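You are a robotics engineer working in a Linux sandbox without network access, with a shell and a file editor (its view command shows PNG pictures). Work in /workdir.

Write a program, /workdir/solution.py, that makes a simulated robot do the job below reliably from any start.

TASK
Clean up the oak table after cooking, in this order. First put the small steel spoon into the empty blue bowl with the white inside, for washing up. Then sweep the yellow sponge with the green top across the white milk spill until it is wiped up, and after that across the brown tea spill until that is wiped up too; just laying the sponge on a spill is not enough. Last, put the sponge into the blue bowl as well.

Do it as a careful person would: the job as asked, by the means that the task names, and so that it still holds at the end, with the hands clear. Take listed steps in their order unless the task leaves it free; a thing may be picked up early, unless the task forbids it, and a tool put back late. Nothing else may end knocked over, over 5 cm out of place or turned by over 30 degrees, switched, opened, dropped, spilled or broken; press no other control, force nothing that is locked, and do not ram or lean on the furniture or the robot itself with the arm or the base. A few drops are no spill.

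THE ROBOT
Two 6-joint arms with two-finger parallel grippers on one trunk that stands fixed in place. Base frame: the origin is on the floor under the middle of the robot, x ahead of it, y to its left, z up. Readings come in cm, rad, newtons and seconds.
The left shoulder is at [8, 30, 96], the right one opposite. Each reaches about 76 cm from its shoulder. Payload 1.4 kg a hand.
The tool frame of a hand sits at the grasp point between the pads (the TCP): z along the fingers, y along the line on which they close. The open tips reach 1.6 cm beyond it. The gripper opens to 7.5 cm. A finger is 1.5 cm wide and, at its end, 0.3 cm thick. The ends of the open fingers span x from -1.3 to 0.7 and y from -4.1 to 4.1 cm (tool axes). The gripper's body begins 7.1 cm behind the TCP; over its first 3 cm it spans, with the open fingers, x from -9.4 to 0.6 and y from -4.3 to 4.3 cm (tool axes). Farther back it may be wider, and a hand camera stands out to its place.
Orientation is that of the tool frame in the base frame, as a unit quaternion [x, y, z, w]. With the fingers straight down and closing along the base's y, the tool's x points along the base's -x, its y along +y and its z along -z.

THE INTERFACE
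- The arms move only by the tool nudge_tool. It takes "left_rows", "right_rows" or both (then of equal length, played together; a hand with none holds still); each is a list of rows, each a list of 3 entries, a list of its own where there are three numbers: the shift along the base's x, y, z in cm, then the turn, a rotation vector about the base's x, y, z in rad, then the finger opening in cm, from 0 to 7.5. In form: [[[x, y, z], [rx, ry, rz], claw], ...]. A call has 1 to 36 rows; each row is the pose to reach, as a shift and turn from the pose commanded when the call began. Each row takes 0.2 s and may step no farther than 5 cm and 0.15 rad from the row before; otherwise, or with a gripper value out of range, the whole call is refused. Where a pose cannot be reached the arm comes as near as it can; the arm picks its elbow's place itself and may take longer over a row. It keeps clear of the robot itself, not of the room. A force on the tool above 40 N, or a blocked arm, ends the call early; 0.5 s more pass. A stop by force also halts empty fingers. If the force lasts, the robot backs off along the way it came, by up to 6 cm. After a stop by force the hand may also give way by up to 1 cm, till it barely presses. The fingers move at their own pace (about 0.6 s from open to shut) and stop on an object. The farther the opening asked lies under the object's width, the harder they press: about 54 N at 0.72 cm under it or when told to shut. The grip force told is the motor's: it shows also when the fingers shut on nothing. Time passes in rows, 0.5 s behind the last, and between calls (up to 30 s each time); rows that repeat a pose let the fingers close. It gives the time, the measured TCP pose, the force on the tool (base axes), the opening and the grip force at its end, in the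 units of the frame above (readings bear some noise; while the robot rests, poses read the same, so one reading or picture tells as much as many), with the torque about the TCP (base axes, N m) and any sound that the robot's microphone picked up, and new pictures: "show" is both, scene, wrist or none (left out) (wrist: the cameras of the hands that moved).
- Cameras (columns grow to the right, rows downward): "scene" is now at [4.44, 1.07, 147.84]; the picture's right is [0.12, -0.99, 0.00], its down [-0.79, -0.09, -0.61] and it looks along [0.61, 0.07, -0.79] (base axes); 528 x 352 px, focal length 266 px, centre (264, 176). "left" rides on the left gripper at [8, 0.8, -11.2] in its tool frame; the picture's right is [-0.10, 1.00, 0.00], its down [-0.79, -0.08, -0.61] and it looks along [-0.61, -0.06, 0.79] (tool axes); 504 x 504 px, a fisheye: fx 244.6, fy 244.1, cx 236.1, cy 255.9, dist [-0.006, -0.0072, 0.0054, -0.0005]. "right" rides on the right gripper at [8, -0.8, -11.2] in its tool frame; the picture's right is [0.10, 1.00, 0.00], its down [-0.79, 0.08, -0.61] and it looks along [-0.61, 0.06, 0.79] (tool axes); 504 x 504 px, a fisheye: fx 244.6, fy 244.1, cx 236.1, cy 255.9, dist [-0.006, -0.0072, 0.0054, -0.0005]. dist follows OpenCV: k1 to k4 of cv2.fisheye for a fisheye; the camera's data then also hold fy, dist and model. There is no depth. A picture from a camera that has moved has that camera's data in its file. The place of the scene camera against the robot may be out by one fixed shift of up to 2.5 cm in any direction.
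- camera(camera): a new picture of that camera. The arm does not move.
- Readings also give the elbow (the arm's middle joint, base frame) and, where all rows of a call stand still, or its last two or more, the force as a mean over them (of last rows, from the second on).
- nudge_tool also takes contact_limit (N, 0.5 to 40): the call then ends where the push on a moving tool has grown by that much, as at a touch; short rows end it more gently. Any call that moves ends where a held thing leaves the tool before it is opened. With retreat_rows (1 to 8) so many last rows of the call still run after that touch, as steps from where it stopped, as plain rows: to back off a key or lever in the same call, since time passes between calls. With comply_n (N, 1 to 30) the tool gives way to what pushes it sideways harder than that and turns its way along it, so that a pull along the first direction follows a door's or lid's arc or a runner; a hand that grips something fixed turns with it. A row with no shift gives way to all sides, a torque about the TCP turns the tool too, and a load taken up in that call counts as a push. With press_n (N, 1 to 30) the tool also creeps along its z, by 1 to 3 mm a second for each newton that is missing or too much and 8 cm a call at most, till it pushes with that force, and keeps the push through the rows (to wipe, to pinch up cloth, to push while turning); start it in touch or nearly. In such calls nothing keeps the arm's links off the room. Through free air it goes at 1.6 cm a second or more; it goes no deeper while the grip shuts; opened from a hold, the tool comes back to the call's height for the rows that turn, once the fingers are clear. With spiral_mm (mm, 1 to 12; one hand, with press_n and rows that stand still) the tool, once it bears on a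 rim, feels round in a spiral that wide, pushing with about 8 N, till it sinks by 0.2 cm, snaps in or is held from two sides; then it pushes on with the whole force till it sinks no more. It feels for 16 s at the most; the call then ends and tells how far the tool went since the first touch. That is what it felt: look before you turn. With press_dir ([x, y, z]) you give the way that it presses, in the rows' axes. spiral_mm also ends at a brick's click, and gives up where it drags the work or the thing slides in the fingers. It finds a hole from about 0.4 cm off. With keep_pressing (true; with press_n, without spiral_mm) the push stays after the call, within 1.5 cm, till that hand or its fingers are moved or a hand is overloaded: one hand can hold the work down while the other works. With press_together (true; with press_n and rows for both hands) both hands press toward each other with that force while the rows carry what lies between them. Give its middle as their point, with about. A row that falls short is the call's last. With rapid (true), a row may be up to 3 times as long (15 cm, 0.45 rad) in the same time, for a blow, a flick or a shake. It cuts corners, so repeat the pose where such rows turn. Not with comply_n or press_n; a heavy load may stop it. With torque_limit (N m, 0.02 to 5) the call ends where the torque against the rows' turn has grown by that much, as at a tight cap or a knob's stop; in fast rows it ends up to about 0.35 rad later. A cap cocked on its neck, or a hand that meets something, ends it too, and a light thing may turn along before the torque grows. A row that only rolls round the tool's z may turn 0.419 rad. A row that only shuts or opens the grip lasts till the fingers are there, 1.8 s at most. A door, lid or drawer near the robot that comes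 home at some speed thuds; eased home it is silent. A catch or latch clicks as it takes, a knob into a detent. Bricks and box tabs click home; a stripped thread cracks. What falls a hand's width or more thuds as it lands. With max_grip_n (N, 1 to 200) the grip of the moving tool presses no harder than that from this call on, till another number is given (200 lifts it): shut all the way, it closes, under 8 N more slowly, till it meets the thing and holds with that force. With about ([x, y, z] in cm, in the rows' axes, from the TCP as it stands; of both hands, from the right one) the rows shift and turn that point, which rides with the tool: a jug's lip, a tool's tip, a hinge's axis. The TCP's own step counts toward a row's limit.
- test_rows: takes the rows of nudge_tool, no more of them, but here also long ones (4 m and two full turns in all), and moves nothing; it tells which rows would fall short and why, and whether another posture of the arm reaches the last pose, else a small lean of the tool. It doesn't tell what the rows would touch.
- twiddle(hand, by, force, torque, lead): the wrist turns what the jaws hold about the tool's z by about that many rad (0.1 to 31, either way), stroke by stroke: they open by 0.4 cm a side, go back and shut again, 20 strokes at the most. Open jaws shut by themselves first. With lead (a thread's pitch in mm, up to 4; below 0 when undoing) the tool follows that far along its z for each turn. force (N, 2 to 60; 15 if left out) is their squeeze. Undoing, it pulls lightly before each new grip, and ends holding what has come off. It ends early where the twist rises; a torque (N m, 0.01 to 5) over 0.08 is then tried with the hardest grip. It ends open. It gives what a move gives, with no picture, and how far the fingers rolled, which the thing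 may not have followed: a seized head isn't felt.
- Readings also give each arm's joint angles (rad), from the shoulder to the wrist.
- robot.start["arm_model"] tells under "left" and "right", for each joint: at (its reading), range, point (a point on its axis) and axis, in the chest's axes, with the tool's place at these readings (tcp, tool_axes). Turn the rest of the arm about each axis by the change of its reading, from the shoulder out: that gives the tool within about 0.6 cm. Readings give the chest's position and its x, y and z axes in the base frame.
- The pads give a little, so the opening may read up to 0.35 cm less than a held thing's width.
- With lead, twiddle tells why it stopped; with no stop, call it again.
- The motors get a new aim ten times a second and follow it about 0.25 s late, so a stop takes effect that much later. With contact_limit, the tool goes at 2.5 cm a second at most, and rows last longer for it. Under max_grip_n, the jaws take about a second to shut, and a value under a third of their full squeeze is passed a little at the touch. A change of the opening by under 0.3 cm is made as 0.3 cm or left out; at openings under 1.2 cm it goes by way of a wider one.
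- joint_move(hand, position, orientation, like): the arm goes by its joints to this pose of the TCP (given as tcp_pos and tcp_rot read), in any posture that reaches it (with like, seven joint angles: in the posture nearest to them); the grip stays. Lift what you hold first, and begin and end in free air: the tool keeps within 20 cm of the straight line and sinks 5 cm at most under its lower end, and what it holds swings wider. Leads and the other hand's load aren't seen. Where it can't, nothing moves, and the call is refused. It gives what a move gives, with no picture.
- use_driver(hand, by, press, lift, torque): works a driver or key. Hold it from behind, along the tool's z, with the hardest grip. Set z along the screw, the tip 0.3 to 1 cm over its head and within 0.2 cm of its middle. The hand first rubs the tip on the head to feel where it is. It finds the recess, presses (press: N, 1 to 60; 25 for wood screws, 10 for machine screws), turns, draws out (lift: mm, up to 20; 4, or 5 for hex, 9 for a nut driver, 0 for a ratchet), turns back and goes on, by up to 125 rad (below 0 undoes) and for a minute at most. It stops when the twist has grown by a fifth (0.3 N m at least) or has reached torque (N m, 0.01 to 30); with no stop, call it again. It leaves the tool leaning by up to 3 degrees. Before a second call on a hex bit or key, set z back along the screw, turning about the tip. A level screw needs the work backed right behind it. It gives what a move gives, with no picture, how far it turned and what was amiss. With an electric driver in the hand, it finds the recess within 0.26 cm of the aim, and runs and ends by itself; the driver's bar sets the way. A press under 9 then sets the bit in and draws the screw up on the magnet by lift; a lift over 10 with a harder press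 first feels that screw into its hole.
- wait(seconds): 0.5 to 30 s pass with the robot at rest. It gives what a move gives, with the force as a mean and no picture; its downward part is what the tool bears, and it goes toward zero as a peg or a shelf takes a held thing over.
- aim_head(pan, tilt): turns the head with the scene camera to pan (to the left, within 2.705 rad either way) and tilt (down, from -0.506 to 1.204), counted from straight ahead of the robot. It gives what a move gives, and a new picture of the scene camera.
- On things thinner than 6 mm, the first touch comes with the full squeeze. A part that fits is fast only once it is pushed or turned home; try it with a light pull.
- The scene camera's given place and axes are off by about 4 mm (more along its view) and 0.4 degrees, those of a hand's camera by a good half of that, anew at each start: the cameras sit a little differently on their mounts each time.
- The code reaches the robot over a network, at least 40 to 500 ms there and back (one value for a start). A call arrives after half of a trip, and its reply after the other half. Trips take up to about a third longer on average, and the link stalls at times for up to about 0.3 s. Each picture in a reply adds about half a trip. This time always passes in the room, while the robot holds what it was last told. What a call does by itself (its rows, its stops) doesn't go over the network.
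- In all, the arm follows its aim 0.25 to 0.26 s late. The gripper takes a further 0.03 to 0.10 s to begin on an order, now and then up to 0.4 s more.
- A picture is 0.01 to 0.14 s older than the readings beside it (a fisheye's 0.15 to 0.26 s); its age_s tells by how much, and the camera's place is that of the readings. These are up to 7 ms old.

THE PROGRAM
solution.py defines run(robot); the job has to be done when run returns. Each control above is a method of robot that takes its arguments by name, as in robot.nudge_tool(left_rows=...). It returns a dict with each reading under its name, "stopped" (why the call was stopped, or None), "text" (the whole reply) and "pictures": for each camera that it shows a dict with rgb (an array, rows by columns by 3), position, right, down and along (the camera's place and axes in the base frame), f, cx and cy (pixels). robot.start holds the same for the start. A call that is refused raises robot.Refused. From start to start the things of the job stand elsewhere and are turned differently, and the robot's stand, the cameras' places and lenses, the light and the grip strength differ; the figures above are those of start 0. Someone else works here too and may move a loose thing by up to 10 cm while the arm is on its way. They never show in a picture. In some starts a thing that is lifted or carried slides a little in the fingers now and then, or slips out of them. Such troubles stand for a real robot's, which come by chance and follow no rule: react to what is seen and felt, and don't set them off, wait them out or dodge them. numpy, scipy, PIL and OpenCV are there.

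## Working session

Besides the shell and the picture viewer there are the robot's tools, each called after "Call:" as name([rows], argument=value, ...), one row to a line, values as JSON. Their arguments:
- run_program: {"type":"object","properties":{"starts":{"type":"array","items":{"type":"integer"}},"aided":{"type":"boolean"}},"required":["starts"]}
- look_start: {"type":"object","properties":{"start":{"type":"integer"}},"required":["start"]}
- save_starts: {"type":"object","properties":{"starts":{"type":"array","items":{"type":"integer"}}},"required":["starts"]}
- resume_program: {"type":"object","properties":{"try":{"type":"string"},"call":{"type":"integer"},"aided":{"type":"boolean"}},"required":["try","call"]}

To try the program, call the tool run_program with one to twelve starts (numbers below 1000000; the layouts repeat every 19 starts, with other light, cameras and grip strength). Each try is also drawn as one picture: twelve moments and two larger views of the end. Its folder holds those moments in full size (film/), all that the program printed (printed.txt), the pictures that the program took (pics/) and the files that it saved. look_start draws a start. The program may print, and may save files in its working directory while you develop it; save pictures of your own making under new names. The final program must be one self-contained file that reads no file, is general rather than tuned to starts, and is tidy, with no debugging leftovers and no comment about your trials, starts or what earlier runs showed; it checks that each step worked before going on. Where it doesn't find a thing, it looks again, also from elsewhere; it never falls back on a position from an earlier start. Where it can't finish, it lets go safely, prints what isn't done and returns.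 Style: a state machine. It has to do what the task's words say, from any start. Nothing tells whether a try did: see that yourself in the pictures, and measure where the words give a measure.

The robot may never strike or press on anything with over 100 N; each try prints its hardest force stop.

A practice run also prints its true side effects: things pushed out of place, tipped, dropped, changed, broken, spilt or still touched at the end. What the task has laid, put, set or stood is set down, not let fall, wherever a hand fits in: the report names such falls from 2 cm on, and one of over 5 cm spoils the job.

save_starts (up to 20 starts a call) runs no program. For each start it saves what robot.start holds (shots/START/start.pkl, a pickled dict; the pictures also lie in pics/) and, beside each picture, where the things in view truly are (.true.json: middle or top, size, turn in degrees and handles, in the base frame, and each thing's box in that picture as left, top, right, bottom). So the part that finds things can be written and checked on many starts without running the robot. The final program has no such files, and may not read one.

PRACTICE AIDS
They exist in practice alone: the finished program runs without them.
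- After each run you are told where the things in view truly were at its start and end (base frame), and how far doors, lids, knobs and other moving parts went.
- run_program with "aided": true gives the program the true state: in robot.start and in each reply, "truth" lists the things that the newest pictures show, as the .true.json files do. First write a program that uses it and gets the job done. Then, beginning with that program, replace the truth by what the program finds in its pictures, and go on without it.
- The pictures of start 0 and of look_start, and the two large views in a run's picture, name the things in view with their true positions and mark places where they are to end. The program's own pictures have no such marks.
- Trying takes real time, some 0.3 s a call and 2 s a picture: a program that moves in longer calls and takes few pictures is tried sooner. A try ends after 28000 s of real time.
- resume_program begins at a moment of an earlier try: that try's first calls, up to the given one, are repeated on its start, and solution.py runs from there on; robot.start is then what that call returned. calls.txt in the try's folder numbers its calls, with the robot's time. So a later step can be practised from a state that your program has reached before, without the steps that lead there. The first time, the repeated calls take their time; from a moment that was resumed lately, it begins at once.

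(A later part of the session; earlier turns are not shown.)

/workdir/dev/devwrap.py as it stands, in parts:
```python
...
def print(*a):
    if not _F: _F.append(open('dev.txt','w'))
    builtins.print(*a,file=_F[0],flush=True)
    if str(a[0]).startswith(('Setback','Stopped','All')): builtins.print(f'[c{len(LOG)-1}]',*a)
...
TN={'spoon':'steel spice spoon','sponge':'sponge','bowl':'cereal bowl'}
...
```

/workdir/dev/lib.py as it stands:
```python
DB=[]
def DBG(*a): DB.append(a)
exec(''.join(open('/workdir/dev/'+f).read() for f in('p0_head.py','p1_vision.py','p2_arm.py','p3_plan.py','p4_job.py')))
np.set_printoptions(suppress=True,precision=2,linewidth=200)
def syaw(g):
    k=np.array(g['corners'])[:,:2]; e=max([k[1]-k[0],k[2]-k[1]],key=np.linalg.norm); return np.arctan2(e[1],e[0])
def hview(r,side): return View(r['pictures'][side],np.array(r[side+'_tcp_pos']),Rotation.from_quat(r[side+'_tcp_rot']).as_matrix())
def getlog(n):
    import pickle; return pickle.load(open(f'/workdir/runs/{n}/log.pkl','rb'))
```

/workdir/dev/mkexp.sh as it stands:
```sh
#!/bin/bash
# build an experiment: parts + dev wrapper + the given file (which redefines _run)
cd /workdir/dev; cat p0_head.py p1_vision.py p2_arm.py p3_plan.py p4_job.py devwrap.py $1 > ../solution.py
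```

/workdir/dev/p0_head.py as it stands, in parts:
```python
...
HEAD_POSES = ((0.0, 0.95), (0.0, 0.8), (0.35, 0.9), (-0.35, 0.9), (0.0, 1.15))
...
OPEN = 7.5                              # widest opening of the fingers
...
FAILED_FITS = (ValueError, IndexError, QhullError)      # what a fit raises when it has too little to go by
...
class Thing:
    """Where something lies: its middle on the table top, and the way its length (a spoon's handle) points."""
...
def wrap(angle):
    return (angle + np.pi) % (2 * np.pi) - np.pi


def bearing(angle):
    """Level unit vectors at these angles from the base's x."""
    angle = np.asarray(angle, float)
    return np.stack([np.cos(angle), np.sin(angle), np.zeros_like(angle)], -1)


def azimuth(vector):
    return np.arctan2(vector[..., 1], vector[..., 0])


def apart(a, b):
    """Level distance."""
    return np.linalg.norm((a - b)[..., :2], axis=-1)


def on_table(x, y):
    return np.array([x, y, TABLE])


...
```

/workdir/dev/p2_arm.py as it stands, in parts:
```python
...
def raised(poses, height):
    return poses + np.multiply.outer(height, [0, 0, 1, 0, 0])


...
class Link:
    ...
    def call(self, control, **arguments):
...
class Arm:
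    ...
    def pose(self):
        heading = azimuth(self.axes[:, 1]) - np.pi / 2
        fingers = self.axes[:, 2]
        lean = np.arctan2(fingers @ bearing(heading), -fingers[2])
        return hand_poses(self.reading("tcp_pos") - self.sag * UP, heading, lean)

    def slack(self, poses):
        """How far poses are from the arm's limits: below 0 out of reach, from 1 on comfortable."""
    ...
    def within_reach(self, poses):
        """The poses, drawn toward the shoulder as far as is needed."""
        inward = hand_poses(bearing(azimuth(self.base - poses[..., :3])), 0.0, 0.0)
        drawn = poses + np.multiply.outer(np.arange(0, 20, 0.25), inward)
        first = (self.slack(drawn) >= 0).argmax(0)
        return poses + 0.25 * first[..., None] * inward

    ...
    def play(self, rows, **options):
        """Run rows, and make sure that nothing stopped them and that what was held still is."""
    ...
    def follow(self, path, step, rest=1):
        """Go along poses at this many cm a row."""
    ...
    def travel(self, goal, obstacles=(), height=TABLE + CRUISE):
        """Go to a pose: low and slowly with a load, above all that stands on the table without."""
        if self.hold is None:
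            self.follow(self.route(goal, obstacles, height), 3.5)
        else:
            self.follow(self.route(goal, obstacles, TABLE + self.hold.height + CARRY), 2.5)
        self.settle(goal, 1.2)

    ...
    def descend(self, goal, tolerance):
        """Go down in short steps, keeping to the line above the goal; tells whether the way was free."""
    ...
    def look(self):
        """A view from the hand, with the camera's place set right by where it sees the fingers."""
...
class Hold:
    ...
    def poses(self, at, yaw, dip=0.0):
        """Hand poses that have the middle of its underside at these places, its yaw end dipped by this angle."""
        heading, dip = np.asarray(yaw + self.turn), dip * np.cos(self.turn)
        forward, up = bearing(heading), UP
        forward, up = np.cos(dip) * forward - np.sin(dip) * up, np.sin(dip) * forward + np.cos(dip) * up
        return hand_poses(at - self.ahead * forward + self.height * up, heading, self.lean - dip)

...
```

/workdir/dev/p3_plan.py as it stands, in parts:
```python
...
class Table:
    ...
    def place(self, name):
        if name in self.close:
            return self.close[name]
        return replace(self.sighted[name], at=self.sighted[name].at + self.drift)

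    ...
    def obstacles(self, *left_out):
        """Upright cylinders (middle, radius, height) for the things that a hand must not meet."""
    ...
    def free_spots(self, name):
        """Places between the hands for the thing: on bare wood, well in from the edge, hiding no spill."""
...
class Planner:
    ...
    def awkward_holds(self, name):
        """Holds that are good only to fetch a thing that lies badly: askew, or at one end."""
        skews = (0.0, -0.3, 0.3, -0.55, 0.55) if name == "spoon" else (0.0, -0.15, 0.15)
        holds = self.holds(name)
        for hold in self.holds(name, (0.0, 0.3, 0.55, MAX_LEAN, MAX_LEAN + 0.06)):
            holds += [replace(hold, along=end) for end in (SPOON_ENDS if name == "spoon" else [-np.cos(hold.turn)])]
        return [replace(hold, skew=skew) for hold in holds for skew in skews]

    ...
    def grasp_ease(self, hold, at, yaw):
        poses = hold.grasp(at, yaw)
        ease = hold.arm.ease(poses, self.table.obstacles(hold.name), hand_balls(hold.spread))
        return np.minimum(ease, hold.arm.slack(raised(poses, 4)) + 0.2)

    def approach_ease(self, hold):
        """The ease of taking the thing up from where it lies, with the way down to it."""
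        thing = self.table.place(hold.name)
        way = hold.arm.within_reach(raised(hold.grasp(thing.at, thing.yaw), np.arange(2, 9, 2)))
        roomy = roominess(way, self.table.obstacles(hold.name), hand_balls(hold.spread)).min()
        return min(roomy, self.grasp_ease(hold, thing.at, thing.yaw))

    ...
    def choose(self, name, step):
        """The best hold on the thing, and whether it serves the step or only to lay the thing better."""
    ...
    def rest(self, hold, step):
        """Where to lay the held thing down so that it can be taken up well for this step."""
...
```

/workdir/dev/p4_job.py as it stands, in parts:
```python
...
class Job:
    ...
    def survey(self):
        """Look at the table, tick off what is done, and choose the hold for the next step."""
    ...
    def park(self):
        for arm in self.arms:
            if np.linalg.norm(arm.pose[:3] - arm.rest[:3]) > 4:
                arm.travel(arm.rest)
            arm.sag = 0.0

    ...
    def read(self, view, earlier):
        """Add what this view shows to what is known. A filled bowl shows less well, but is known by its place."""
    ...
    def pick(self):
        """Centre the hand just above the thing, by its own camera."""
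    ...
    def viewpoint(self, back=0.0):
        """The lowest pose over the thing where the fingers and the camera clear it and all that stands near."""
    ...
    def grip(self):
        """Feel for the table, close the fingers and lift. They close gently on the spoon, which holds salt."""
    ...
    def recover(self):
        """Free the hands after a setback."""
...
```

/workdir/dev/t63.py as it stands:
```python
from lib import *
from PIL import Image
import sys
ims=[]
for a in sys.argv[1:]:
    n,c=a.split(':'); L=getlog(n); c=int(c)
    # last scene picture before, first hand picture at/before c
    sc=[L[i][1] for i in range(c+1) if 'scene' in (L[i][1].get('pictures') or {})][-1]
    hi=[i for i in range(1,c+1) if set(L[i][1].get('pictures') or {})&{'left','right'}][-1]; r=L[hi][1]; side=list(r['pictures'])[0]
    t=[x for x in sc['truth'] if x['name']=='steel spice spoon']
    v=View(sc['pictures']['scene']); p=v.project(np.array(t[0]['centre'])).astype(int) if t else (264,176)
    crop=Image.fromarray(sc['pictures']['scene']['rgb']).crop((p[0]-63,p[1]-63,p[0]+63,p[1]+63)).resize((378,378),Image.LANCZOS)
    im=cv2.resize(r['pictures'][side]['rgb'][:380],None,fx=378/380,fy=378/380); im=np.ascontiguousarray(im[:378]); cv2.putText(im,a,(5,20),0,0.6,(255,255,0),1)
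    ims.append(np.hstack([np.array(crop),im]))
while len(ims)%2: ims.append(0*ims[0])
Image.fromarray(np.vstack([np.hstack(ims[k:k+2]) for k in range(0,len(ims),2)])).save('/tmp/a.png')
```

View /tmp/a.png

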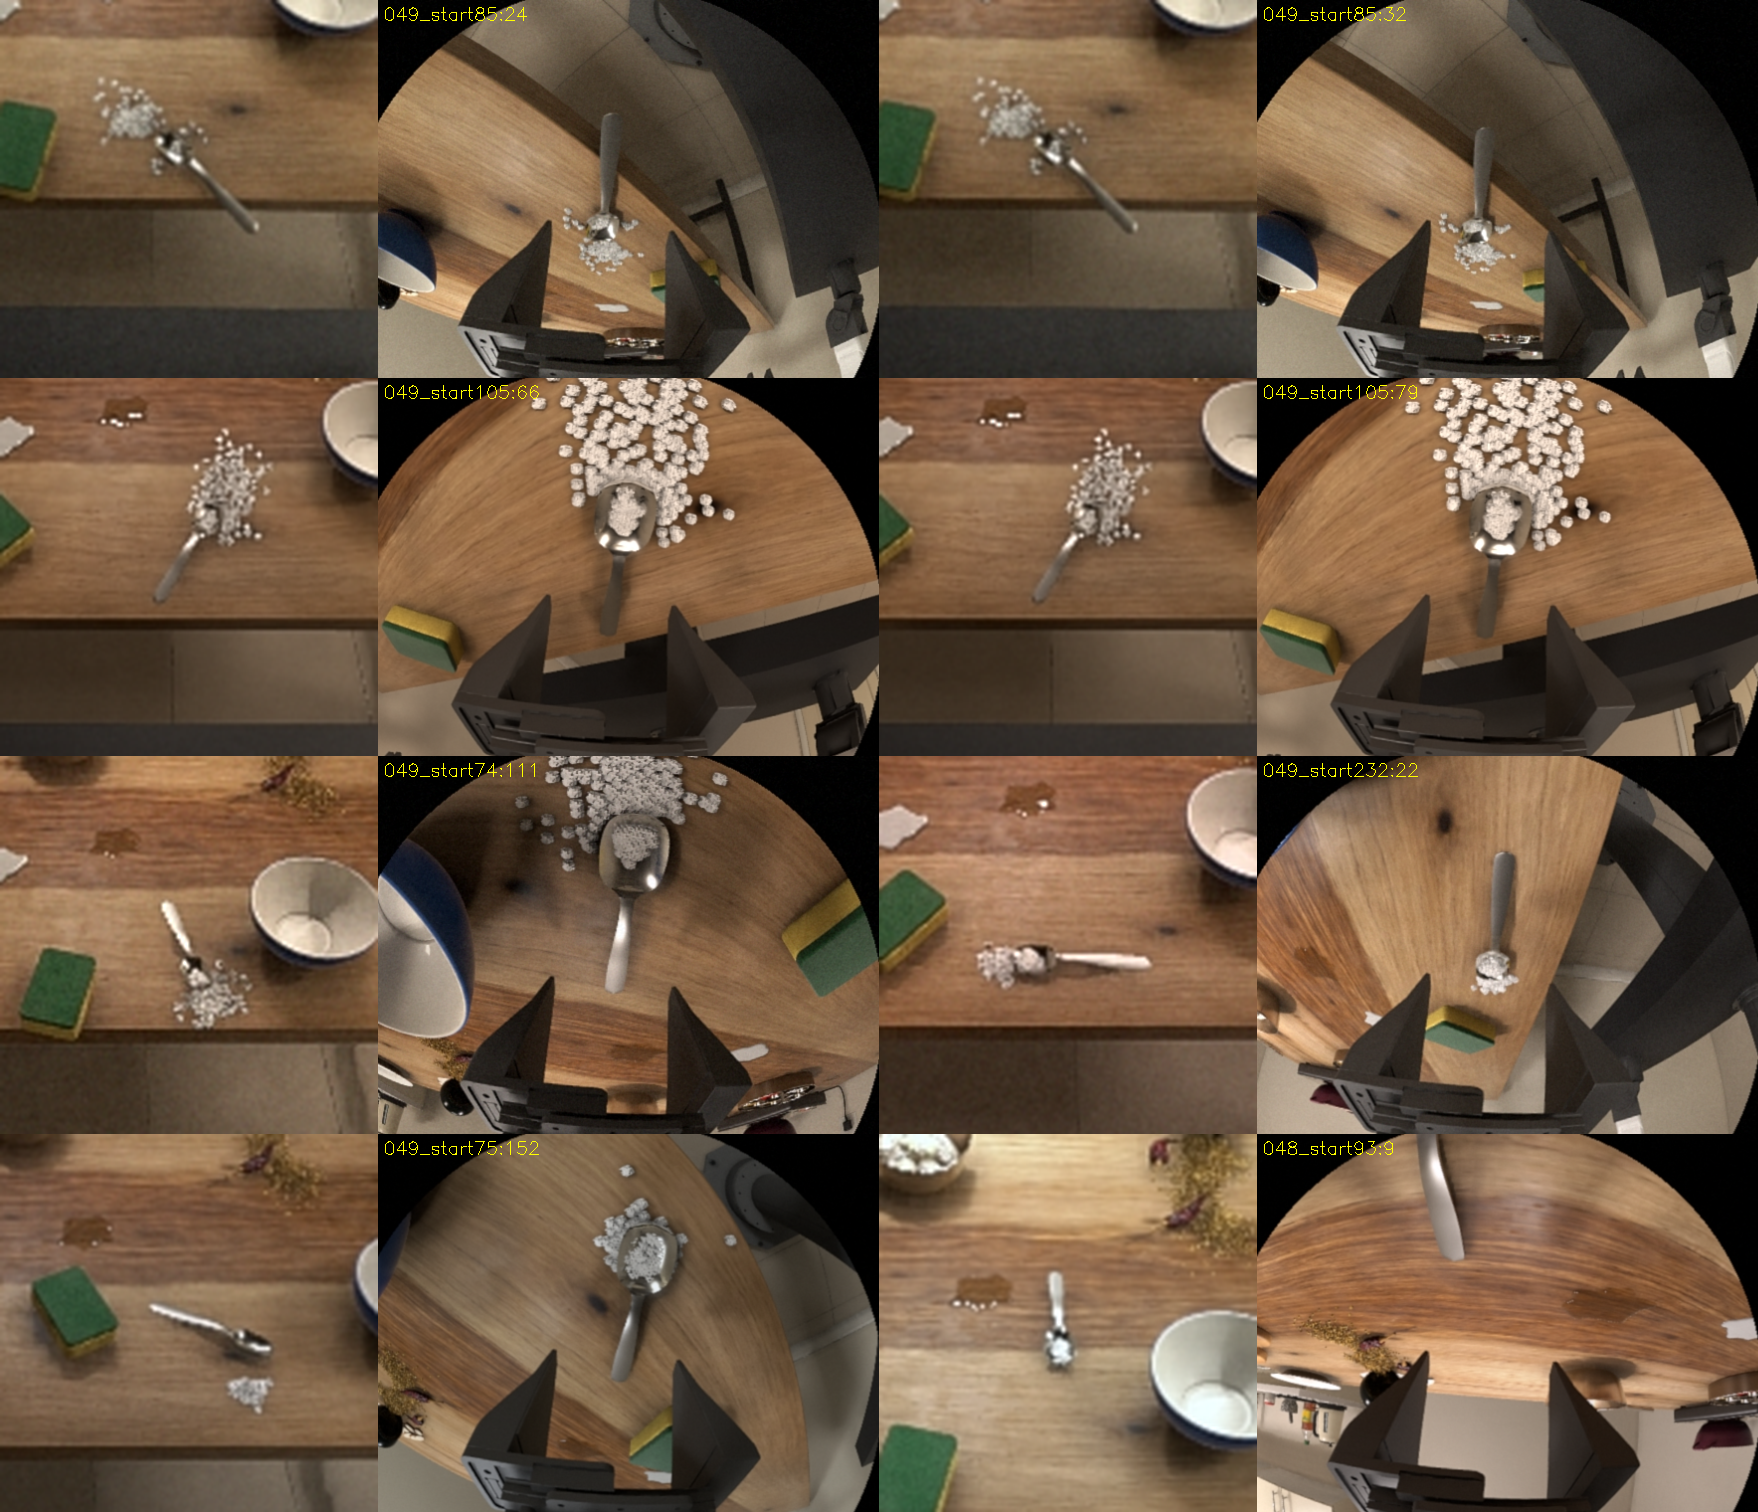

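```bash
cd /workdir/dev; cat > t64.py <<'E'
from lib import *
import sys,glob,re,os
for d in sorted(glob.glob('../runs/0[1-9]*')):
    if not os.path.exists(d+'/dev.txt'): continue
    txt=open(d+'/dev.txt').read()
    cs=[int(m) for m in re.findall(r'c(\d+) t[^\n]*held thing left',txt)]
    if not cs: continue
    n=d.split('/')[-1]; L=getlog(n)
    for c in cs:
        def sp(i):
            t=[x for x in L[i][1].get('truth') or [] if x['name']=='steel spice spoon']; return t[0] if t else None
        a,b=sp(c-1),sp(c+1) or sp(c)
        if not a or not b: continue
        r0,r=L[c-1][1],L[c][1]
        if 'right_tcp_pos' not in r0: continue
        R0=Rotation.from_quat(r0['right_tcp_rot']); R=Rotation.from_quat(r['right_tcp_rot'])
        exp=r['right_tcp_pos']+(R*R0.inv()).apply(np.array(a['centre'])-r0['right_tcp_pos'])
        yaw=np.radians(a['yaw'])+(R*R0.inv()).as_rotvec()[2]; e=np.array(b['centre'])-exp
        print(n,c,f"g {r0['right_finger_force']} op {r0['right_opening']} h {exp[2]-85.6:.1f} along {e@bearing(yaw):.1f} across {e@bearing(yaw+np.pi/2):.1f} dyaw {np.degrees(wrap(np.radians(b['yaw'])-yaw)):.0f} tilt {b['tilt']}")
E
python3 t64.py; grep -v "^  spills\|^  seen bowl\|^  seen sponge\|# bowl\|# chang" ../runs/048_start93/dev.txt | cut -c1-150 | sed -n 6,50p
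```

```text
010_start42 40 g 0.1 op 2.8 h 3.9 along 0.0 across -0.0 dyaw 0 tilt 31
010_start47 37 g 0.2 op 2.82 h 4.0 along 0.0 across 0.0 dyaw 0 tilt 32
010_start47 77 g 0.1 op 2.82 h 4.0 along 0.0 across 0.0 dyaw 0 tilt 32
010_start47 82 g 0.0 op 2.82 h 4.0 along 0.0 across 0.0 dyaw 0 tilt 32
010_start47 103 g 0.0 op 2.82 h 4.0 along 0.0 across 0.0 dyaw 0 tilt 32
010_start47 112 g 0.1 op 2.82 h 4.0 along 0.0 across 0.0 dyaw 0 tilt 32
010_start47 132 g 0.1 op 2.82 h 4.0 along 0.0 across 0.0 dyaw 0 tilt 32
010_start52 49 g 0.1 op 2.79 h 4.1 along 0.0 across 0.0 dyaw 0 tilt 33
010_start52 55 g 0.2 op 2.79 h 4.1 along 0.0 across 0.0 dyaw 0 tilt 33
010_start52 56 g 0.1 op 2.79 h 4.1 along 0.0 across 0.0 dyaw 0 tilt 33
010_start52 77 g 0.0 op 2.79 h 4.1 along 0.0 across -0.0 dyaw 0 tilt 33
016_start47 16 g 49.5 op 1.05 h 4.9 along 1.2 across -4.8 dyaw 13 tilt 9
020_start74 35 g 51.6 op 1.22 h 7.2 along 1.5 across 1.6 dyaw -4 tilt 0
033_start75 18 g 47.9 op 1.22 h 2.7 along 0.4 across 0.1 dyaw -2 tilt 0
034_start209 19 g 46.3 op 1.22 h 2.1 along -0.5 across 5.0 dyaw -3 tilt 9
037_start232 30 g 52.6 op 0.96 h 10.4 along 5.4 across -1.5 dyaw 5 tilt 0
037_start232 49 g 51.8 op 0.98 h 10.3 along 5.9 across -3.1 dyaw -20 tilt 10
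040_start207 20 g 3.7 op 1.56 h 0.6 along 0.2 across 0.5 dyaw -3 tilt 9
041_start207 38 g 0.0 op 4.5 h -0.2 along -1.8 across -0.6 dyaw 4 tilt 9
042_start207 89 g 53.4 op 1.2 h 9.9 along 1.5 across 0.2 dyaw 1 tilt 9
044_start245 32 g 6.4 op 1.3 h 0.9 along -0.2 across -0.6 dyaw -6 tilt 9
048_start112 17 g 6.2 op 1.29 h 2.2 along 7.4 across -1.8 dyaw 3 tilt 0
048_start112 41 g 10.2 op 1.29 h 2.4 along 6.3 across -2.1 dyaw -2 tilt 3
048_start112 57 g 0.1 op 1.33 h 0.1 along 1.0 across -0.4 dyaw -0 tilt 0
048_start112 95 g 6.0 op 1.27 h 8.5 along 0.4 across 3.0 dyaw -4 tilt 9
048_start74 40 g 5.7 op 1.33 h 10.8 along 4.9 across 0.0 dyaw -1 tilt 44
049_start105 17 g 23.2 op 1.12 h 2.8 along 0.9 across -0.0 dyaw -0 tilt 0
049_start105 58 g 48.2 op 1.08 h 9.8 along 1.6 across -0.4 dyaw -6 tilt 0
049_start107 138 g 22.9 op 1.15 h 7.9 along 1.2 across -0.1 dyaw -7 tilt 0
049_start112 74 g 56.0 op 0.87 h 1.8 along 0.3 across 0.2 dyaw 2 tilt 0
049_start232 18 g 26.7 op 1.02 h 10.2 along 6.9 across -1.6 dyaw -11 tilt 0
049_start74 87 g 55.9 op 1.22 h 7.4 along 2.2 across -1.6 dyaw -10 tilt 0
049_start74 104 g 21.8 op 1.12 h 9.6 along 4.9 across 2.4 dyaw 7 tilt 0
049_start75 115 g 52.3 op 0.99 h 1.8 along 0.3 across -0.0 dyaw 3 tilt 9
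049_start75 170 g 5.6 op 1.17 h 0.3 along -0.2 across -0.3 dyaw -7 tilt 6
049_start85 18 g 26.5 op 0.98 h 9.9 along 6.1 across -3.5 dyaw -34 tilt 10
049_start96 118 g 50.9 op 0.94 h 1.5 along 0.2 across 0.4 dyaw 3 tilt 0
  # tea score 0.59 0.12
  seen spoon [63.8 -9.8] -1   err [1.7 1.2] z85.6
  hold spoon right turn 0.0 lean 45 along 2.3 skew 0.0 Hold False
STATE pick call 3 spoon
    c4 t19.0 r n30 d[35.2 35.2 -7.3] -> [63.17 -9.82 96.58] h-0 l46 F[0.6, 0.0, 2.1] j0.81 op7.5 g0.0  
    c5 t20.4 r n3 d[ 0.1  0.  -1.3] -> [63.37 -9.82 94.87] h-1 l45 F[-11.3, -5.2, -2.6] j0.79 op7.5 g0.1  
  # spoon score 0.57
  # look spoon [ 61.78 -10.95] 356.55 tilt 5.2 rise -1.18 sag 1.18 misfit 1.11
  look c6 spoon moved 2.3 err [-0.32  0.05] z85.6
    c7 t25.1 r n2 d[ 0.7 -1.3 -1.2] -> [ 63.83 -10.7   93.77] h-3 l45 F[-6.7, -2.1, 0.3] j0.83 op7.5 g0.1  
    c8 t26.2 r n2 d[ 0.2 -0.4 -1.3] -> [ 64.21 -11.21  92.67] h-4 l45 F[0.7, 1.6, 1.2] j0.86 op7.5 g0.1  
  # spoon score 0.32
Setback: the right hand does not see the spoon.
STATE recover call 9 spoon
    c10 t28.9 r n5 d[0 0 0] -> [ 64.21 -11.22  92.64] h-4 l45 F[-0.9, 0.8, 0.6] j0.86 op7.5 g0.1  
    c11 t31.6 r n10 d[-1.4 -0.5  6. ] -> [ 62.95 -11.66  96.83] h-3 l44 F[0.7, 0.2, -1.3] j0.73 op7.5 g0.1  
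STATE survey call 11 spoon
    c12 t38.6 r n31 d[-35.  -33.3   7.3] -> [ 28.07 -45.35 104.77] h-29 l17 F[0.0, 0.2, -1.9] j1.63 op7.5 g0.1  
  # spoon score 0.83
  # spoon score 0.83
  seen spoon [ 57.   -13.16] 1   err [1.3  1.24] z85.6
  hold spoon right turn 0.0 lean 30 along 2.3 skew -0.3 Hold False
STATE pick call 13 spoon
    c14 t49.6 r n32 d[28.1 32.4 -8.2] -> [ 55.75 -12.92  97.59] h-16 l31 F[-3.4, -2.2, -0.7] j0.74 op7.5 g0.1  
  # spoon score 0.75
  # look spoon [ 55.44 -14.7 ] -1.01 tilt 5.45 rise -0.33 sag 0.0 misfit 0.92
  look c15 spoon moved 2.2 err [-0.26 -0.3 ] z85.6
Setback: the spoon no longer lies well for this hold.
STATE recover call 15 spoon
STATE survey call 15 spoon
    c16 t57.7 r n24 d[-27.8 -32.1   5.4] -> [ 28.29 -44.83 101.94] h-29 l16 F[2.4, 0.7, -1.5] j1.76 op7.5 g0.1  
  # spoon score 0.83
  # spoon score 0.83
  seen spoon [ 57.01 -13.16] 1   err [1.31 1.24] z85.6
  hold spoon right turn 0.0 lean 40 along 2.3 skew -0.55 Hold False
STATE pick call 17 spoon
    c18 t68.4 r n27 d[28.8 33.  -5.4] -> [ 56.83 -11.98  97.55] h-30 l41 F[-8.7, -5.9, -2.4] j0.75 op7.5 g0.1  
  # spoon score 0.76
  # look spoon [ 55.4  -15.14] -1.17 tilt 7.47 rise -0.65 sag 0.0 misfit 0.91
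  look c19 spoon moved 2.6 err [-0.3  -0.74] z85.6
Setback: the spoon no longer lies well for this hold.
STATE recover call 19 spoon
STATE survey call 19 spoon
    c20 t76.8 r n23 d[-28.8 -33.    5.5] -> [ 28.2  -44.87 102.16] h-29 l17 F[1.3, 0.6, -0.7] j1.76 op7.5 g0.0  
  # spoon score 0.83
```

```bash
cd /workdir/dev; cat > x2.py <<'E'


def true_thing(name):
    t=TRUTH[TN[name]]
    if name=='spoon':
        return Thing(on_table(*t['centre'][:2]),azimuth(np.array(t['handles'][0])-t['centre']),in_bowl=t['centre'][2]>88)
    return Thing(on_table(*t['centre'][:2]),np.radians(t.get('yaw',0)))
def _run(robot):
    j=Job(robot); t=j.table
    rng=np.random.default_rng(int(abs(robot.start['right_tcp_pos'][0]+robot.start['left_tcp_pos'][1])*1000))
    def truth():
        t.close={}; t.offsets=[]; t.sighted={k:true_thing(k) for k in TN}
    def look_at(arm,name):
        arm.look(); b=t.place(name).at; t.close[name]=true_thing(name); return apart(b,t.close[name].at)
    j.look_at=look_at
    j.survey()
    for n in range(3):
        try:
            truth()
            if t.sighted['spoon'].in_bowl or TRUTH[TN['spoon']]['centre'][2]<84: return
            j.hold,_=j.planner.choose('spoon','spoon'); j.serves=False
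            j.pick(); j.grip()
            arm=j.hold.arm; h=j.hold
            spots=t.free_spots('spoon'); yaws=j.planner.YAWS
            ease=j.planner.grasp_ease(h,spots[:,None],yaws)
            ok=np.argwhere((ease>0.5)&(apart(spots,arm.pose)<(20 if n==0 else 9))[:,None])
            if len(ok):
                a,b=ok[rng.integers(len(ok))]; goal=h.poses(spots[a],yaws[b])
            else: goal=arm.pose
            NOW[0]='carry'
            arm.travel(raised(goal,rng.uniform(5,10)),t.obstacles('spoon'))
            dip=rng.uniform(0.1,0.6)*np.cos(h.turn)
            p=arm.pose+[0,0,0,0,dip]
            if arm.slack(p)>0 and p[4]>-0.2: arm.follow(p,2.0)
            arm.hold=None; arm.opening=3.5
            v=rng.uniform(-2.5,2.5,3)*[1,1,0]
            arm.play([[(v*k).tolist(),[0,0,0],0.0 if k<2 else 3.5] for k in (1,2,3)]+[[(v*3).tolist(),[0,0,0],3.5]]*3)
        except (Setback,Stuck,*FAILED_FITS) as e:
            print('Setback',n,str(e)[:50])
        try:
            for a in j.arms: a.hold=None
            j.recover(); j.park(); NOW[0]='data'
            for pan,tilt in HEAD_POSES[:2]: j.link.call('aim_head',pan=pan,tilt=tilt)
            truth()
            if t.sighted['spoon'].in_bowl: return
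            holds=[h for h in j.planner.holds('spoon') if h.lean>0.15 and j.planner.approach_ease(h)>0.2]
            if not holds: holds=[h for h in j.planner.awkward_holds('spoon') if j.planner.approach_ease(h)>0.1]
            if not holds: return
            first=holds[rng.integers(len(holds))]; other=[h for h in holds if h.turn!=first.turn or h.arm is not first.arm] or holds
            for h in (first,other[rng.integers(len(other))]):
                j.hold=h; arm=h.arm; arm.opening=OPEN
                if any(np.linalg.norm(a.pose[:3]-a.rest[:3])>4 for a in j.arms if a is not arm): j.park()
                off=np.r_[rng.uniform(-4,4,2),2,rng.uniform(-.2,.2),0]
                arm.travel(arm.within_reach(j.viewpoint(4)+off),t.obstacles()); arm.look()
                arm.travel(j.viewpoint(4),t.obstacles(),arm.pose[2]); arm.look()
                arm.descend(j.viewpoint(),0.8); arm.look()
            j.park()
        except (Setback,Stuck,*FAILED_FITS) as e:
            print('Setback data',n,str(e)[:50]); j.park()
E
./mkexp.sh x2.py
```

```text
(no output)
```

Call:
run_program(starts=[209,210,211,213,214,215,216,218,219,220,221,222], aided=true)

```text
start 209: the program ran to its end; ended at 223 s after 107 calls; force stops 0; side effects: sponge was laid on the spill, not wiped over it; picture: runs/050_start209/film.png
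truly, at the start (base frame, cm): steel spice spoon middle [43.5, 3.7, 85.6], turned 16.0 degrees; cereal bowl middle [50.5, -25.2, 88.4], turned -78.0 degrees; sponge middle [48.3, 24.6, 86.6]; salt cup middle [70.6, 45.2, 86.8], turned -90.0 degrees; red chilli powder cup middle [74.0, 38.3, 86.8], turned -90.0 degrees; round steel masala box middle [76.1, 44.3, 86.7], turned -90.0 degrees; turmeric cup middle [74.8, 51.1, 86.8], turned -90.0 degrees; coriander powder cup middle [80.7, 39.6, 86.8], turned -90.0 degrees; dry mango powder cup middle [80.6, 47.0, 86.8], turned -90.0 degrees; wooden tikki presser middle [73.0, -43.5, 90.8], turned -90.0 degrees
truly, at the end (base frame, cm): steel spice spoon middle [47.7, 8.7, 85.6], turned 17.0 degrees; cereal bowl middle [50.5, -25.2, 88.4], turned -78.0 degrees; sponge middle [48.3, 24.6, 86.6]
[c10] Setback 0 the spoon has moved
[c46] Setback 1 operands could not be broadcast together with shap
[c83] Setback 2 operands could not be broadcast together with shap

start 210: the program ran to its end; ended at 211 s after 113 calls; force stops 0; side effects: sponge was laid on the spill, not wiped over it; picture: runs/050_start210/film.png
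truly, at the start (base frame, cm): steel spice spoon middle [42.8, -6.2, 85.6], turned -39.0 degrees; cereal bowl middle [51.2, -28.6, 88.4], turned -109.0 degrees; sponge middle [33.8, 10.6, 86.6]; salt cup middle [60.6, 40.2, 86.8], turned -90.0 degrees; red chilli powder cup middle [64.0, 33.3, 86.8], turned -90.0 degrees; round steel masala box middle [66.1, 39.3, 86.7], turned -90.0 degrees; turmeric cup middle [64.8, 46.1, 86.8], turned -90.0 degrees; coriander powder cup middle [70.7, 34.6, 86.8], turned -90.0 degrees; dry mango powder cup middle [70.6, 42.0, 86.8], turned -90.0 degrees; wooden tikki presser middle [63.0, -48.5, 90.8], turned -90.0 degrees; long dried red chilli middle [68.9, -26.5, 85.5], turned -90.0 degrees; hob's higher key middle [75.0, 57.5, 90.8], slid to -0.0 (shut 0.0, open 0.2)
truly, at the end (base frame, cm): steel spice spoon middle [35.0, -14.8, 85.6], turned -46.0 degrees; cereal bowl middle [51.2, -28.6, 88.4], turned -109.0 degrees; sponge middle [33.8, 10.6, 86.6]; salt cup middle [60.6, 40.2, 86.8], turned -90.0 degrees; wooden tikki presser middle [63.0, -48.5, 90.8], turned -90.0 degrees; turmeric cup middle [64.8, 46.1, 86.8], turned -90.0 degrees; red chilli powder cup middle [64.0, 33.3, 86.8], turned -90.0 degrees; round steel masala box middle [66.1, 39.3, 86.7], turned -90.0 degrees
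truly, parts that move: hob's higher key slides from 0 (shut) to 2 (open) mm: -0 at the start, -0 to -0 on the way, -0 at the end
[c16] Setback 0 operands could not be broadcast together with shap
[c52] Setback 1 operands could not be broadcast together with shap
[c87] Setback 2 operands could not be broadcast together with shap

start 211: the program ran to its end; ended at 225 s after 109 calls; force stops 0; side effects: sponge was laid on the spill, not wiped over it; picture: runs/050_start211/film.png
truly, at the start (base frame, cm): steel spice spoon middle [42.7, -1.5, 85.6], turned -88.0 degrees; cereal bowl middle [54.5, -30.2, 88.4], turned 159.0 degrees; sponge middle [44.7, 24.4, 86.6]; wooden tikki presser middle [73.0, -43.5, 90.8], turned -90.0 degrees; long dried red chilli middle [78.9, -21.5, 85.5], turned -90.0 degrees; salt cup middle [70.6, 45.2, 86.8], turned -90.0 degrees; red chilli powder cup middle [74.0, 38.3, 86.8], turned -90.0 degrees
truly, at the end (base frame, cm): steel spice spoon middle [44.2, -7.2, 85.6], turned -89.0 degrees; cereal bowl middle [54.5, -30.2, 88.4], turned 159.0 degrees; sponge middle [44.7, 24.4, 86.6]
[c9] Setback 0 the spoon has moved
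[c47] Setback 1 operands could not be broadcast together with shap
[c86] Setback 2 operands could not be broadcast together with shap

start 213: the program ran to its end; ended at 288 s after 123 calls; force stops 0; side effects: sponge was laid on the spill, not wiped over it; picture: runs/050_start213/film.png
truly, at the start (base frame, cm): steel spice spoon middle [38.1, -3.8, 85.6], turned -100.0 degrees; cereal bowl middle [51.9, -22.2, 88.4], turned -80.0 degrees; sponge middle [43.1, 15.6, 86.6]; salt cup middle [65.6, 45.2, 86.8], turned -90.0 degrees; red chilli powder cup middle [69.0, 38.3, 86.8], turned -90.0 degrees; round steel masala box middle [71.1, 44.3, 86.7], turned -90.0 degrees; turmeric cup middle [69.8, 51.1, 86.8], turned -90.0 degrees; coriander powder cup middle [75.7, 39.6, 86.8], turned -90.0 degrees; wooden tikki presser middle [68.0, -43.5, 90.8], turned -90.0 degrees; dry mango powder cup middle [75.6, 47.0, 86.8], turned -90.0 degrees; long dried red chilli middle [73.9, -21.5, 85.5], turned -90.0 degrees
truly, at the end (base frame, cm): steel spice spoon middle [39.1, -5.2, 85.6], turned -97.0 degrees; cereal bowl middle [51.9, -22.2, 88.4], turned -80.0 degrees; sponge middle [43.1, 15.6, 86.6]; salt cup middle [65.6, 45.2, 86.8], turned -90.0 degrees; wooden tikki presser middle [68.0, -43.5, 90.8], turned -90.0 degrees
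[c19] Setback 0 operands could not be broadcast together with shap
[c58] Setback 1 operands could not be broadcast together with shap
[c98] Setback 2 operands could not be broadcast together with shap

start 214: the program ran to its end; ended at 208 s after 109 calls; force stops 0; side effects: sponge was laid on the spill, not wiped over it; picture: runs/050_start214/film.png
truly, at the start (base frame, cm): steel spice spoon middle [44.3, -17.2, 85.6], turned 145.0 degrees; cereal bowl middle [58.0, -35.8, 88.4], turned -55.0 degrees; sponge middle [40.1, 5.9, 86.6]; salt cup middle [65.6, 35.2, 86.8], turned -90.0 degrees; red chilli powder cup middle [69.0, 28.3, 86.8], turned -90.0 degrees; round steel masala box middle [71.1, 34.3, 86.7], turned -90.0 degrees; turmeric cup middle [69.8, 41.1, 86.8], turned -90.0 degrees; long dried red chilli middle [73.9, -31.5, 85.5], turned -90.0 degrees; coriander powder cup middle [75.7, 29.6, 86.8], turned -90.0 degrees; dry mango powder cup middle [75.6, 37.0, 86.8], turned -90.0 degrees; wooden tikki presser middle [68.0, -53.5, 90.8], turned -90.0 degrees
truly, at the end (base frame, cm): steel spice spoon middle [39.7, -10.8, 85.6], turned 148.0 degrees; cereal bowl middle [58.0, -35.8, 88.4], turned -55.0 degrees; sponge middle [40.1, 5.9, 86.6]; salt cup middle [65.6, 35.2, 86.8], turned -90.0 degrees; wooden tikki presser middle [68.0, -53.5, 90.8], turned -90.0 degrees
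[c9] Setback 0 the spoon has moved
[c47] Setback 1 operands could not be broadcast together with shap
[c86] Setback 2 operands could not be broadcast together with shap

start 215: the program ran to its end; ended at 278 s after 120 calls; force stops 0; side effects: sponge was laid on the spill, not wiped over it; picture: runs/050_start215/film.png
truly, at the start (base frame, cm): steel spice spoon middle [39.1, -7.1, 85.6], turned -85.0 degrees; cereal bowl middle [55.9, -34.7, 88.4], turned -158.0 degrees; sponge middle [50.7, 5.2, 86.6]; salt cup middle [70.6, 40.2, 86.8], turned -90.0 degrees; red chilli powder cup middle [74.0, 33.3, 86.8], turned -90.0 degrees; wooden tikki presser middle [73.0, -48.5, 90.8], turned -90.0 degrees; round steel masala box middle [76.1, 39.3, 86.7], turned -90.0 degrees; long dried red chilli middle [78.9, -26.5, 85.5], turned -90.0 degrees; turmeric cup middle [74.8, 46.1, 86.8], turned -90.0 degrees; coriander powder cup middle [80.7, 34.6, 86.8], turned -90.0 degrees; dry mango powder cup middle [80.6, 42.0, 86.8], turned -90.0 degrees
truly, at the end (base frame, cm): steel spice spoon middle [38.6, -7.3, 85.6], turned -82.0 degrees; cereal bowl middle [55.9, -34.7, 88.4], turned -158.0 degrees; sponge middle [50.7, 5.2, 86.6]
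[c19] Setback 0 operands could not be broadcast together with shap
[c59] Setback 1 operands could not be broadcast together with shap
[c98] Setback 2 operands could not be broadcast together with shap

start 216: the program ran to its end; ended at 252 s after 107 calls; force stops 0; side effects: sponge was laid on the spill, not wiped over it; picture: runs/050_start216/film.png
truly, at the start (base frame, cm): steel spice spoon middle [33.6, -15.2, 85.6], turned -82.0 degrees; cereal bowl middle [49.5, -13.8, 88.4], turned 71.0 degrees; sponge middle [40.4, 10.6, 86.6]; red chilli powder cup middle [64.0, 38.3, 86.8], turned -90.0 degrees; salt cup middle [60.6, 45.2, 86.8], turned -90.0 degrees; wooden tikki presser middle [63.0, -43.5, 90.8], turned -90.0 degrees; long dried red chilli middle [68.9, -21.5, 85.5], turned -90.0 degrees; round steel masala box middle [66.1, 44.3, 86.7], turned -90.0 degrees; coriander powder cup middle [70.7, 39.6, 86.8], turned -90.0 degrees; turmeric cup middle [64.8, 51.1, 86.8], turned -90.0 degrees; dry mango powder cup middle [70.6, 47.0, 86.8], turned -90.0 degrees; curled dried red chilli middle [79.3, -21.4, 85.7], turned -90.0 degrees; round wooden board middle [68.0, -61.0, 86.0], turned -70.0 degrees; boiled round knobbed arbi middle [77.5, 9.2, 88.4]; leaf-shaped steel bowl middle [78.0, 9.8, 87.6], turned -90.0 degrees; boiled oval cream arbi middle [80.3, 13.4, 87.1]
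truly, at the end (base frame, cm): steel spice spoon middle [33.3, -15.3, 85.6], turned -85.0 degrees; cereal bowl middle [49.5, -13.8, 88.4], turned 71.0 degrees; sponge middle [40.4, 10.6, 86.6]; salt cup middle [60.6, 45.2, 86.8], turned -90.0 degrees; wooden tikki presser middle [63.0, -43.5, 90.8], turned -90.0 degrees; red chilli powder cup middle [64.0, 38.3, 86.8], turned -90.0 degrees; turmeric cup middle [64.8, 51.1, 86.8], turned -90.0 degrees; round steel masala box middle [66.1, 44.3, 86.7], turned -90.0 degrees
[c15] Setback 0 operands could not be broadcast together with shap
[c49] Setback 1 operands could not be broadcast together with shap
[c84] Setback 2 operands could not be broadcast together with shap

start 218: the program ran to its end; ended at 267 s after 120 calls; force stops 0; side effects: sponge was laid on the spill, not wiped over it; picture: runs/050_start218/film.png
truly, at the start (base frame, cm): steel spice spoon middle [34.1, -3.1, 85.6], turned -117.0 degrees; cereal bowl middle [52.0, -23.8, 88.4], turned 175.0 degrees; sponge middle [31.8, 11.8, 86.6]; red chilli powder cup middle [64.0, 38.3, 86.8], turned -90.0 degrees; salt cup middle [60.6, 45.2, 86.8], turned -90.0 degrees; round steel masala box middle [66.1, 44.3, 86.7], turned -90.0 degrees; coriander powder cup middle [70.7, 39.6, 86.8], turned -90.0 degrees; turmeric cup middle [64.8, 51.1, 86.8], turned -90.0 degrees; wooden tikki presser middle [63.0, -43.5, 90.8], turned -90.0 degrees; dry mango powder cup middle [70.6, 47.0, 86.8], turned -90.0 degrees; long dried red chilli middle [68.9, -21.5, 85.5], turned -90.0 degrees; boiled round knobbed arbi middle [77.5, 9.2, 88.4]; leaf-shaped steel bowl middle [78.0, 9.8, 87.6], turned -90.0 degrees; boiled oval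 cream arbi middle [80.3, 13.4, 87.1]; boiled long tapered arbi middle [79.6, 11.0, 86.5]
truly, at the end (base frame, cm): steel spice spoon middle [33.9, -5.0, 85.6], turned -106.0 degrees; cereal bowl middle [52.0, -23.8, 88.4], turned 175.0 degrees; sponge middle [31.8, 11.8, 86.6]; salt cup middle [60.6, 45.2, 86.8], turned -90.0 degrees; wooden tikki presser middle [63.0, -43.5, 90.8], turned -90.0 degrees; red chilli powder cup middle [64.0, 38.3, 86.8], turned -90.0 degrees; turmeric cup middle [64.8, 51.1, 86.8], turned -90.0 degrees; round steel masala box middle [66.1, 44.3, 86.7], turned -90.0 degrees
[c19] Setback 0 operands could not be broadcast together with shap
[c59] Setback 1 operands could not be broadcast together with shap
[c96] Setback 2 operands could not be broadcast together with shap

start 219: the program ran to its end; ended at 257 s after 121 calls; force stops 0; side effects: sponge was laid on the spill, not wiped over it; picture: runs/050_start219/film.png
truly, at the start (base frame, cm): steel spice spoon middle [34.8, -5.5, 85.6], turned 153.0 degrees; cereal bowl middle [47.7, -29.1, 88.4], turned -7.0 degrees; sponge middle [37.8, 17.4, 86.6]; red chilli powder cup middle [64.0, 38.3, 86.8], turned -90.0 degrees; salt cup middle [60.6, 45.2, 86.8], turned -90.0 degrees; round steel masala box middle [66.1, 44.3, 86.7], turned -90.0 degrees; coriander powder cup middle [70.7, 39.6, 86.8], turned -90.0 degrees; turmeric cup middle [64.8, 51.1, 86.8], turned -90.0 degrees; wooden tikki presser middle [63.0, -43.5, 90.8], turned -90.0 degrees; dry mango powder cup middle [70.6, 47.0, 86.8], turned -90.0 degrees; long dried red chilli middle [68.9, -21.5, 85.5], turned -90.0 degrees; boiled round knobbed arbi middle [77.5, 9.2,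 88.4]; leaf-shaped steel bowl middle [78.0, 9.8, 87.6], turned -90.0 degrees; boiled oval cream arbi middle [80.3, 13.4, 87.1]; boiled long tapered arbi middle [79.6, 11.0, 86.5]
truly, at the end (base frame, cm): steel spice spoon middle [34.4, -6.0, 85.6], turned 150.0 degrees; cereal bowl middle [47.7, -29.1, 88.4], turned -7.0 degrees; sponge middle [37.8, 17.4, 86.6]; salt cup middle [60.6, 45.2, 86.8], turned -90.0 degrees; wooden tikki presser middle [63.0, -43.5, 90.8], turned -90.0 degrees; red chilli powder cup middle [64.0, 38.3, 86.8], turned -90.0 degrees; turmeric cup middle [64.8, 51.1, 86.8], turned -90.0 degrees; round steel masala box middle [66.1, 44.3, 86.7], turned -90.0 degrees
[c19] Setback 0 operands could not be broadcast together with shap
[c57] Setback 1 operands could not be broadcast together with shap
[c97] Setback 2 operands could not be broadcast together with shap

start 220: the program ran to its end; ended at 238 s after 118 calls; force stops 0; side effects: sponge was laid on the spill, not wiped over it; picture: runs/050_start220/film.png
truly, at the start (base frame, cm): steel spice spoon middle [42.1, 4.5, 85.5], turned 180.0 degrees; cereal bowl middle [51.4, -23.5, 88.4], turned -18.0 degrees; sponge middle [51.4, 16.9, 86.6]; red chilli powder cup middle [74.0, 48.3, 86.8], turned -90.0 degrees; salt cup middle [70.6, 55.2, 86.8], turned -90.0 degrees; wooden tikki presser middle [73.0, -33.5, 90.8], turned -90.0 degrees; round steel masala box middle [76.1, 54.3, 86.7], turned -90.0 degrees
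truly, at the end (base frame, cm): steel spice spoon middle [39.8, 4.3, 85.3], turned -176.0 degrees; cereal bowl middle [51.4, -23.5, 88.4], turned -18.0 degrees; sponge middle [51.4, 16.9, 86.6]
[c18] Setback 0 operands could not be broadcast together with shap
[c55] Setback 1 operands could not be broadcast together with shap
[c95] Setback 2 operands could not be broadcast together with shap

start 221: the program ran to its end; ended at 185 s after 105 calls; force stops 0; side effects: sponge was laid on the spill, not wiped over it; picture: runs/050_start221/film.png
truly, at the start (base frame, cm): steel spice spoon middle [40.0, -13.1, 85.6], turned 153.0 degrees; cereal bowl middle [48.2, -33.6, 88.4], turned -63.0 degrees; sponge middle [39.6, 3.4, 86.6]; salt cup middle [60.6, 35.2, 86.8], turned -90.0 degrees; red chilli powder cup middle [64.0, 28.3, 86.8], turned -90.0 degrees; round steel masala box middle [66.1, 34.3, 86.7], turned -90.0 degrees; turmeric cup middle [64.8, 41.1, 86.8], turned -90.0 degrees; coriander powder cup middle [70.7, 29.6, 86.8], turned -90.0 degrees; dry mango powder cup middle [70.6, 37.0, 86.8], turned -90.0 degrees; long dried red chilli middle [68.9, -31.5, 85.5], turned -90.0 degrees; wooden tikki presser middle [63.0, -53.5, 90.8], turned -90.0 degrees; hob's higher key middle [75.0, 52.5, 90.8], slid to -0.0 (shut 0.0, open 0.2); hob's lower key middle [75.0, 57.5, 90.8], slid to -0.0 (shut 0.0, open 0.2)
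truly, at the end (base frame, cm): steel spice spoon middle [38.4, -14.0, 85.6], turned 152.0 degrees; cereal bowl middle [48.2, -33.6, 88.4], turned -63.0 degrees; sponge middle [39.6, 3.4, 86.6]; salt cup middle [60.6, 35.2, 86.8], turned -90.0 degrees; wooden tikki presser middle [63.0, -53.5, 90.8], turned -90.0 degrees; turmeric cup middle [64.8, 41.1, 86.8], turned -90.0 degrees; red chilli powder cup middle [64.0, 28.3, 86.8], turned -90.0 degrees; round steel masala box middle [66.1, 34.3, 86.7], turned -90.0 degrees
truly, parts that move: hob's higher key slides from 0 (shut) to 2 (open) mm: -0 at the start, -0 to -0 on the way, -0 at the end; hob's lower key slides from 0 (shut) to 2 (open) mm: -0 at the start, -0 to -0 on the way, -0 at the end
[c16] Setback 0 operands could not be broadcast together with shap
[c49] Setback 1 operands could not be broadcast together with shap
[c83] Setback 2 operands could not be broadcast together with shap

start 222: the program ran to its end; ended at 265 s after 125 calls; force stops 0; side effects: sponge was laid on the spill, not wiped over it; picture: runs/050_start222/film.png
truly, at the start (base frame, cm): steel spice spoon middle [34.5, -15.1, 85.6], turned -100.0 degrees; cereal bowl middle [52.2, -23.3, 88.4], turned 54.0 degrees; sponge middle [41.6, 13.4, 86.6]; salt cup middle [65.6, 45.2, 86.8], turned -90.0 degrees; red chilli powder cup middle [69.0, 38.3, 86.8], turned -90.0 degrees; round steel masala box middle [71.1, 44.3, 86.7], turned -90.0 degrees; turmeric cup middle [69.8, 51.1, 86.8], turned -90.0 degrees; coriander powder cup middle [75.7, 39.6, 86.8], turned -90.0 degrees; wooden tikki presser middle [68.0, -43.5, 90.8], turned -90.0 degrees; dry mango powder cup middle [75.6, 47.0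, 86.8], turned -90.0 degrees; long dried red chilli middle [73.9, -21.5, 85.5], turned -90.0 degrees
truly, at the end (base frame, cm): steel spice spoon middle [34.7, -16.1, 85.6], turned -86.0 degrees; cereal bowl middle [52.2, -23.3, 88.4], turned 54.0 degrees; sponge middle [41.6, 13.4, 86.6]; salt cup middle [65.6, 45.2, 86.8], turned -90.0 degrees; wooden tikki presser middle [68.0, -43.5, 90.8], turned -90.0 degrees; red chilli powder cup middle [69.0, 38.3, 86.8], turned -90.0 degrees
[c18] Setback 0 operands could not be broadcast together with shap
[c58] Setback 1 the spoon slipped out of the right hand
[c101] Setback 2 operands could not be broadcast together with shap
```

```bash
cd /workdir/dev; sed -i 's/apart(spots,arm.pose)</apart(spots,arm.pose[:3])</' x2.py; sed -i 's/^            j.pick(); j.grip()/            j.look_at(j.hold.arm,"spoon")\n            try: j.pick()\n            except Setback: j.pick()\n            j.grip()/' x2.py; ./mkexp.sh x2.py
```

```text
(no output)
```

Call:
run_program(starts=[223], aided=true)

```text
start 223: the program ran to its end; ended at 202 s after 118 calls; force stops 0; side effects: sponge was laid on the spill, not wiped over it; picture: runs/051_start223/film.png
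truly, at the start (base frame, cm): steel spice spoon middle [38.2, -5.5, 85.6], turned -146.0 degrees; cereal bowl middle [51.7, -32.5, 88.4], turned 101.0 degrees; sponge middle [39.6, 17.0, 86.6]; salt cup middle [60.6, 40.2, 86.8], turned -90.0 degrees; red chilli powder cup middle [64.0, 33.3, 86.8], turned -90.0 degrees; round steel masala box middle [66.1, 39.3, 86.7], turned -90.0 degrees; turmeric cup middle [64.8, 46.1, 86.8], turned -90.0 degrees; coriander powder cup middle [70.7, 34.6, 86.8], turned -90.0 degrees; dry mango powder cup middle [70.6, 42.0, 86.8], turned -90.0 degrees; wooden tikki presser middle [63.0, -48.5, 90.8], turned -90.0 degrees; long dried red chilli middle [68.9, -26.5, 85.5], turned -90.0 degrees; hob's higher key middle [75.0, 57.5, 90.8], slid to -0.0 (shut 0.0, open 0.2)
truly, at the end (base frame, cm): steel spice spoon middle [43.1, -19.2, 85.6], turned 108.0 degrees; cereal bowl middle [51.7, -32.5, 88.4], turned 101.0 degrees; sponge middle [39.6, 17.0, 86.6]; salt cup middle [60.6, 40.2, 86.8], turned -90.0 degrees; wooden tikki presser middle [63.0, -48.5, 90.8], turned -90.0 degrees; turmeric cup middle [64.8, 46.1, 86.8], turned -90.0 degrees; red chilli powder cup middle [64.0, 33.3, 86.8], turned -90.0 degrees; round steel masala box middle [66.1, 39.3, 86.7], turned -90.0 degrees
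truly, parts that move: hob's higher key slides from 0 (shut) to 2 (open) mm: -0 at the start, -0 to -0 on the way, -0 at the end
```

```bash
cd /workdir/dev; python3 t63.py 051_start223:35 051_start223:80 051_start223:120 050_start213:35 050_start220:110 050_start222:75
```

```text
Traceback (most recent call last):
  File "/workdir/dev/t63.py", line 8, in <module>
    sc=[L[i][1] for i in range(c+1) if 'scene' in (L[i][1].get('pictures') or {})][-1]
                                                   ~^^^
IndexError: list index out of range
```

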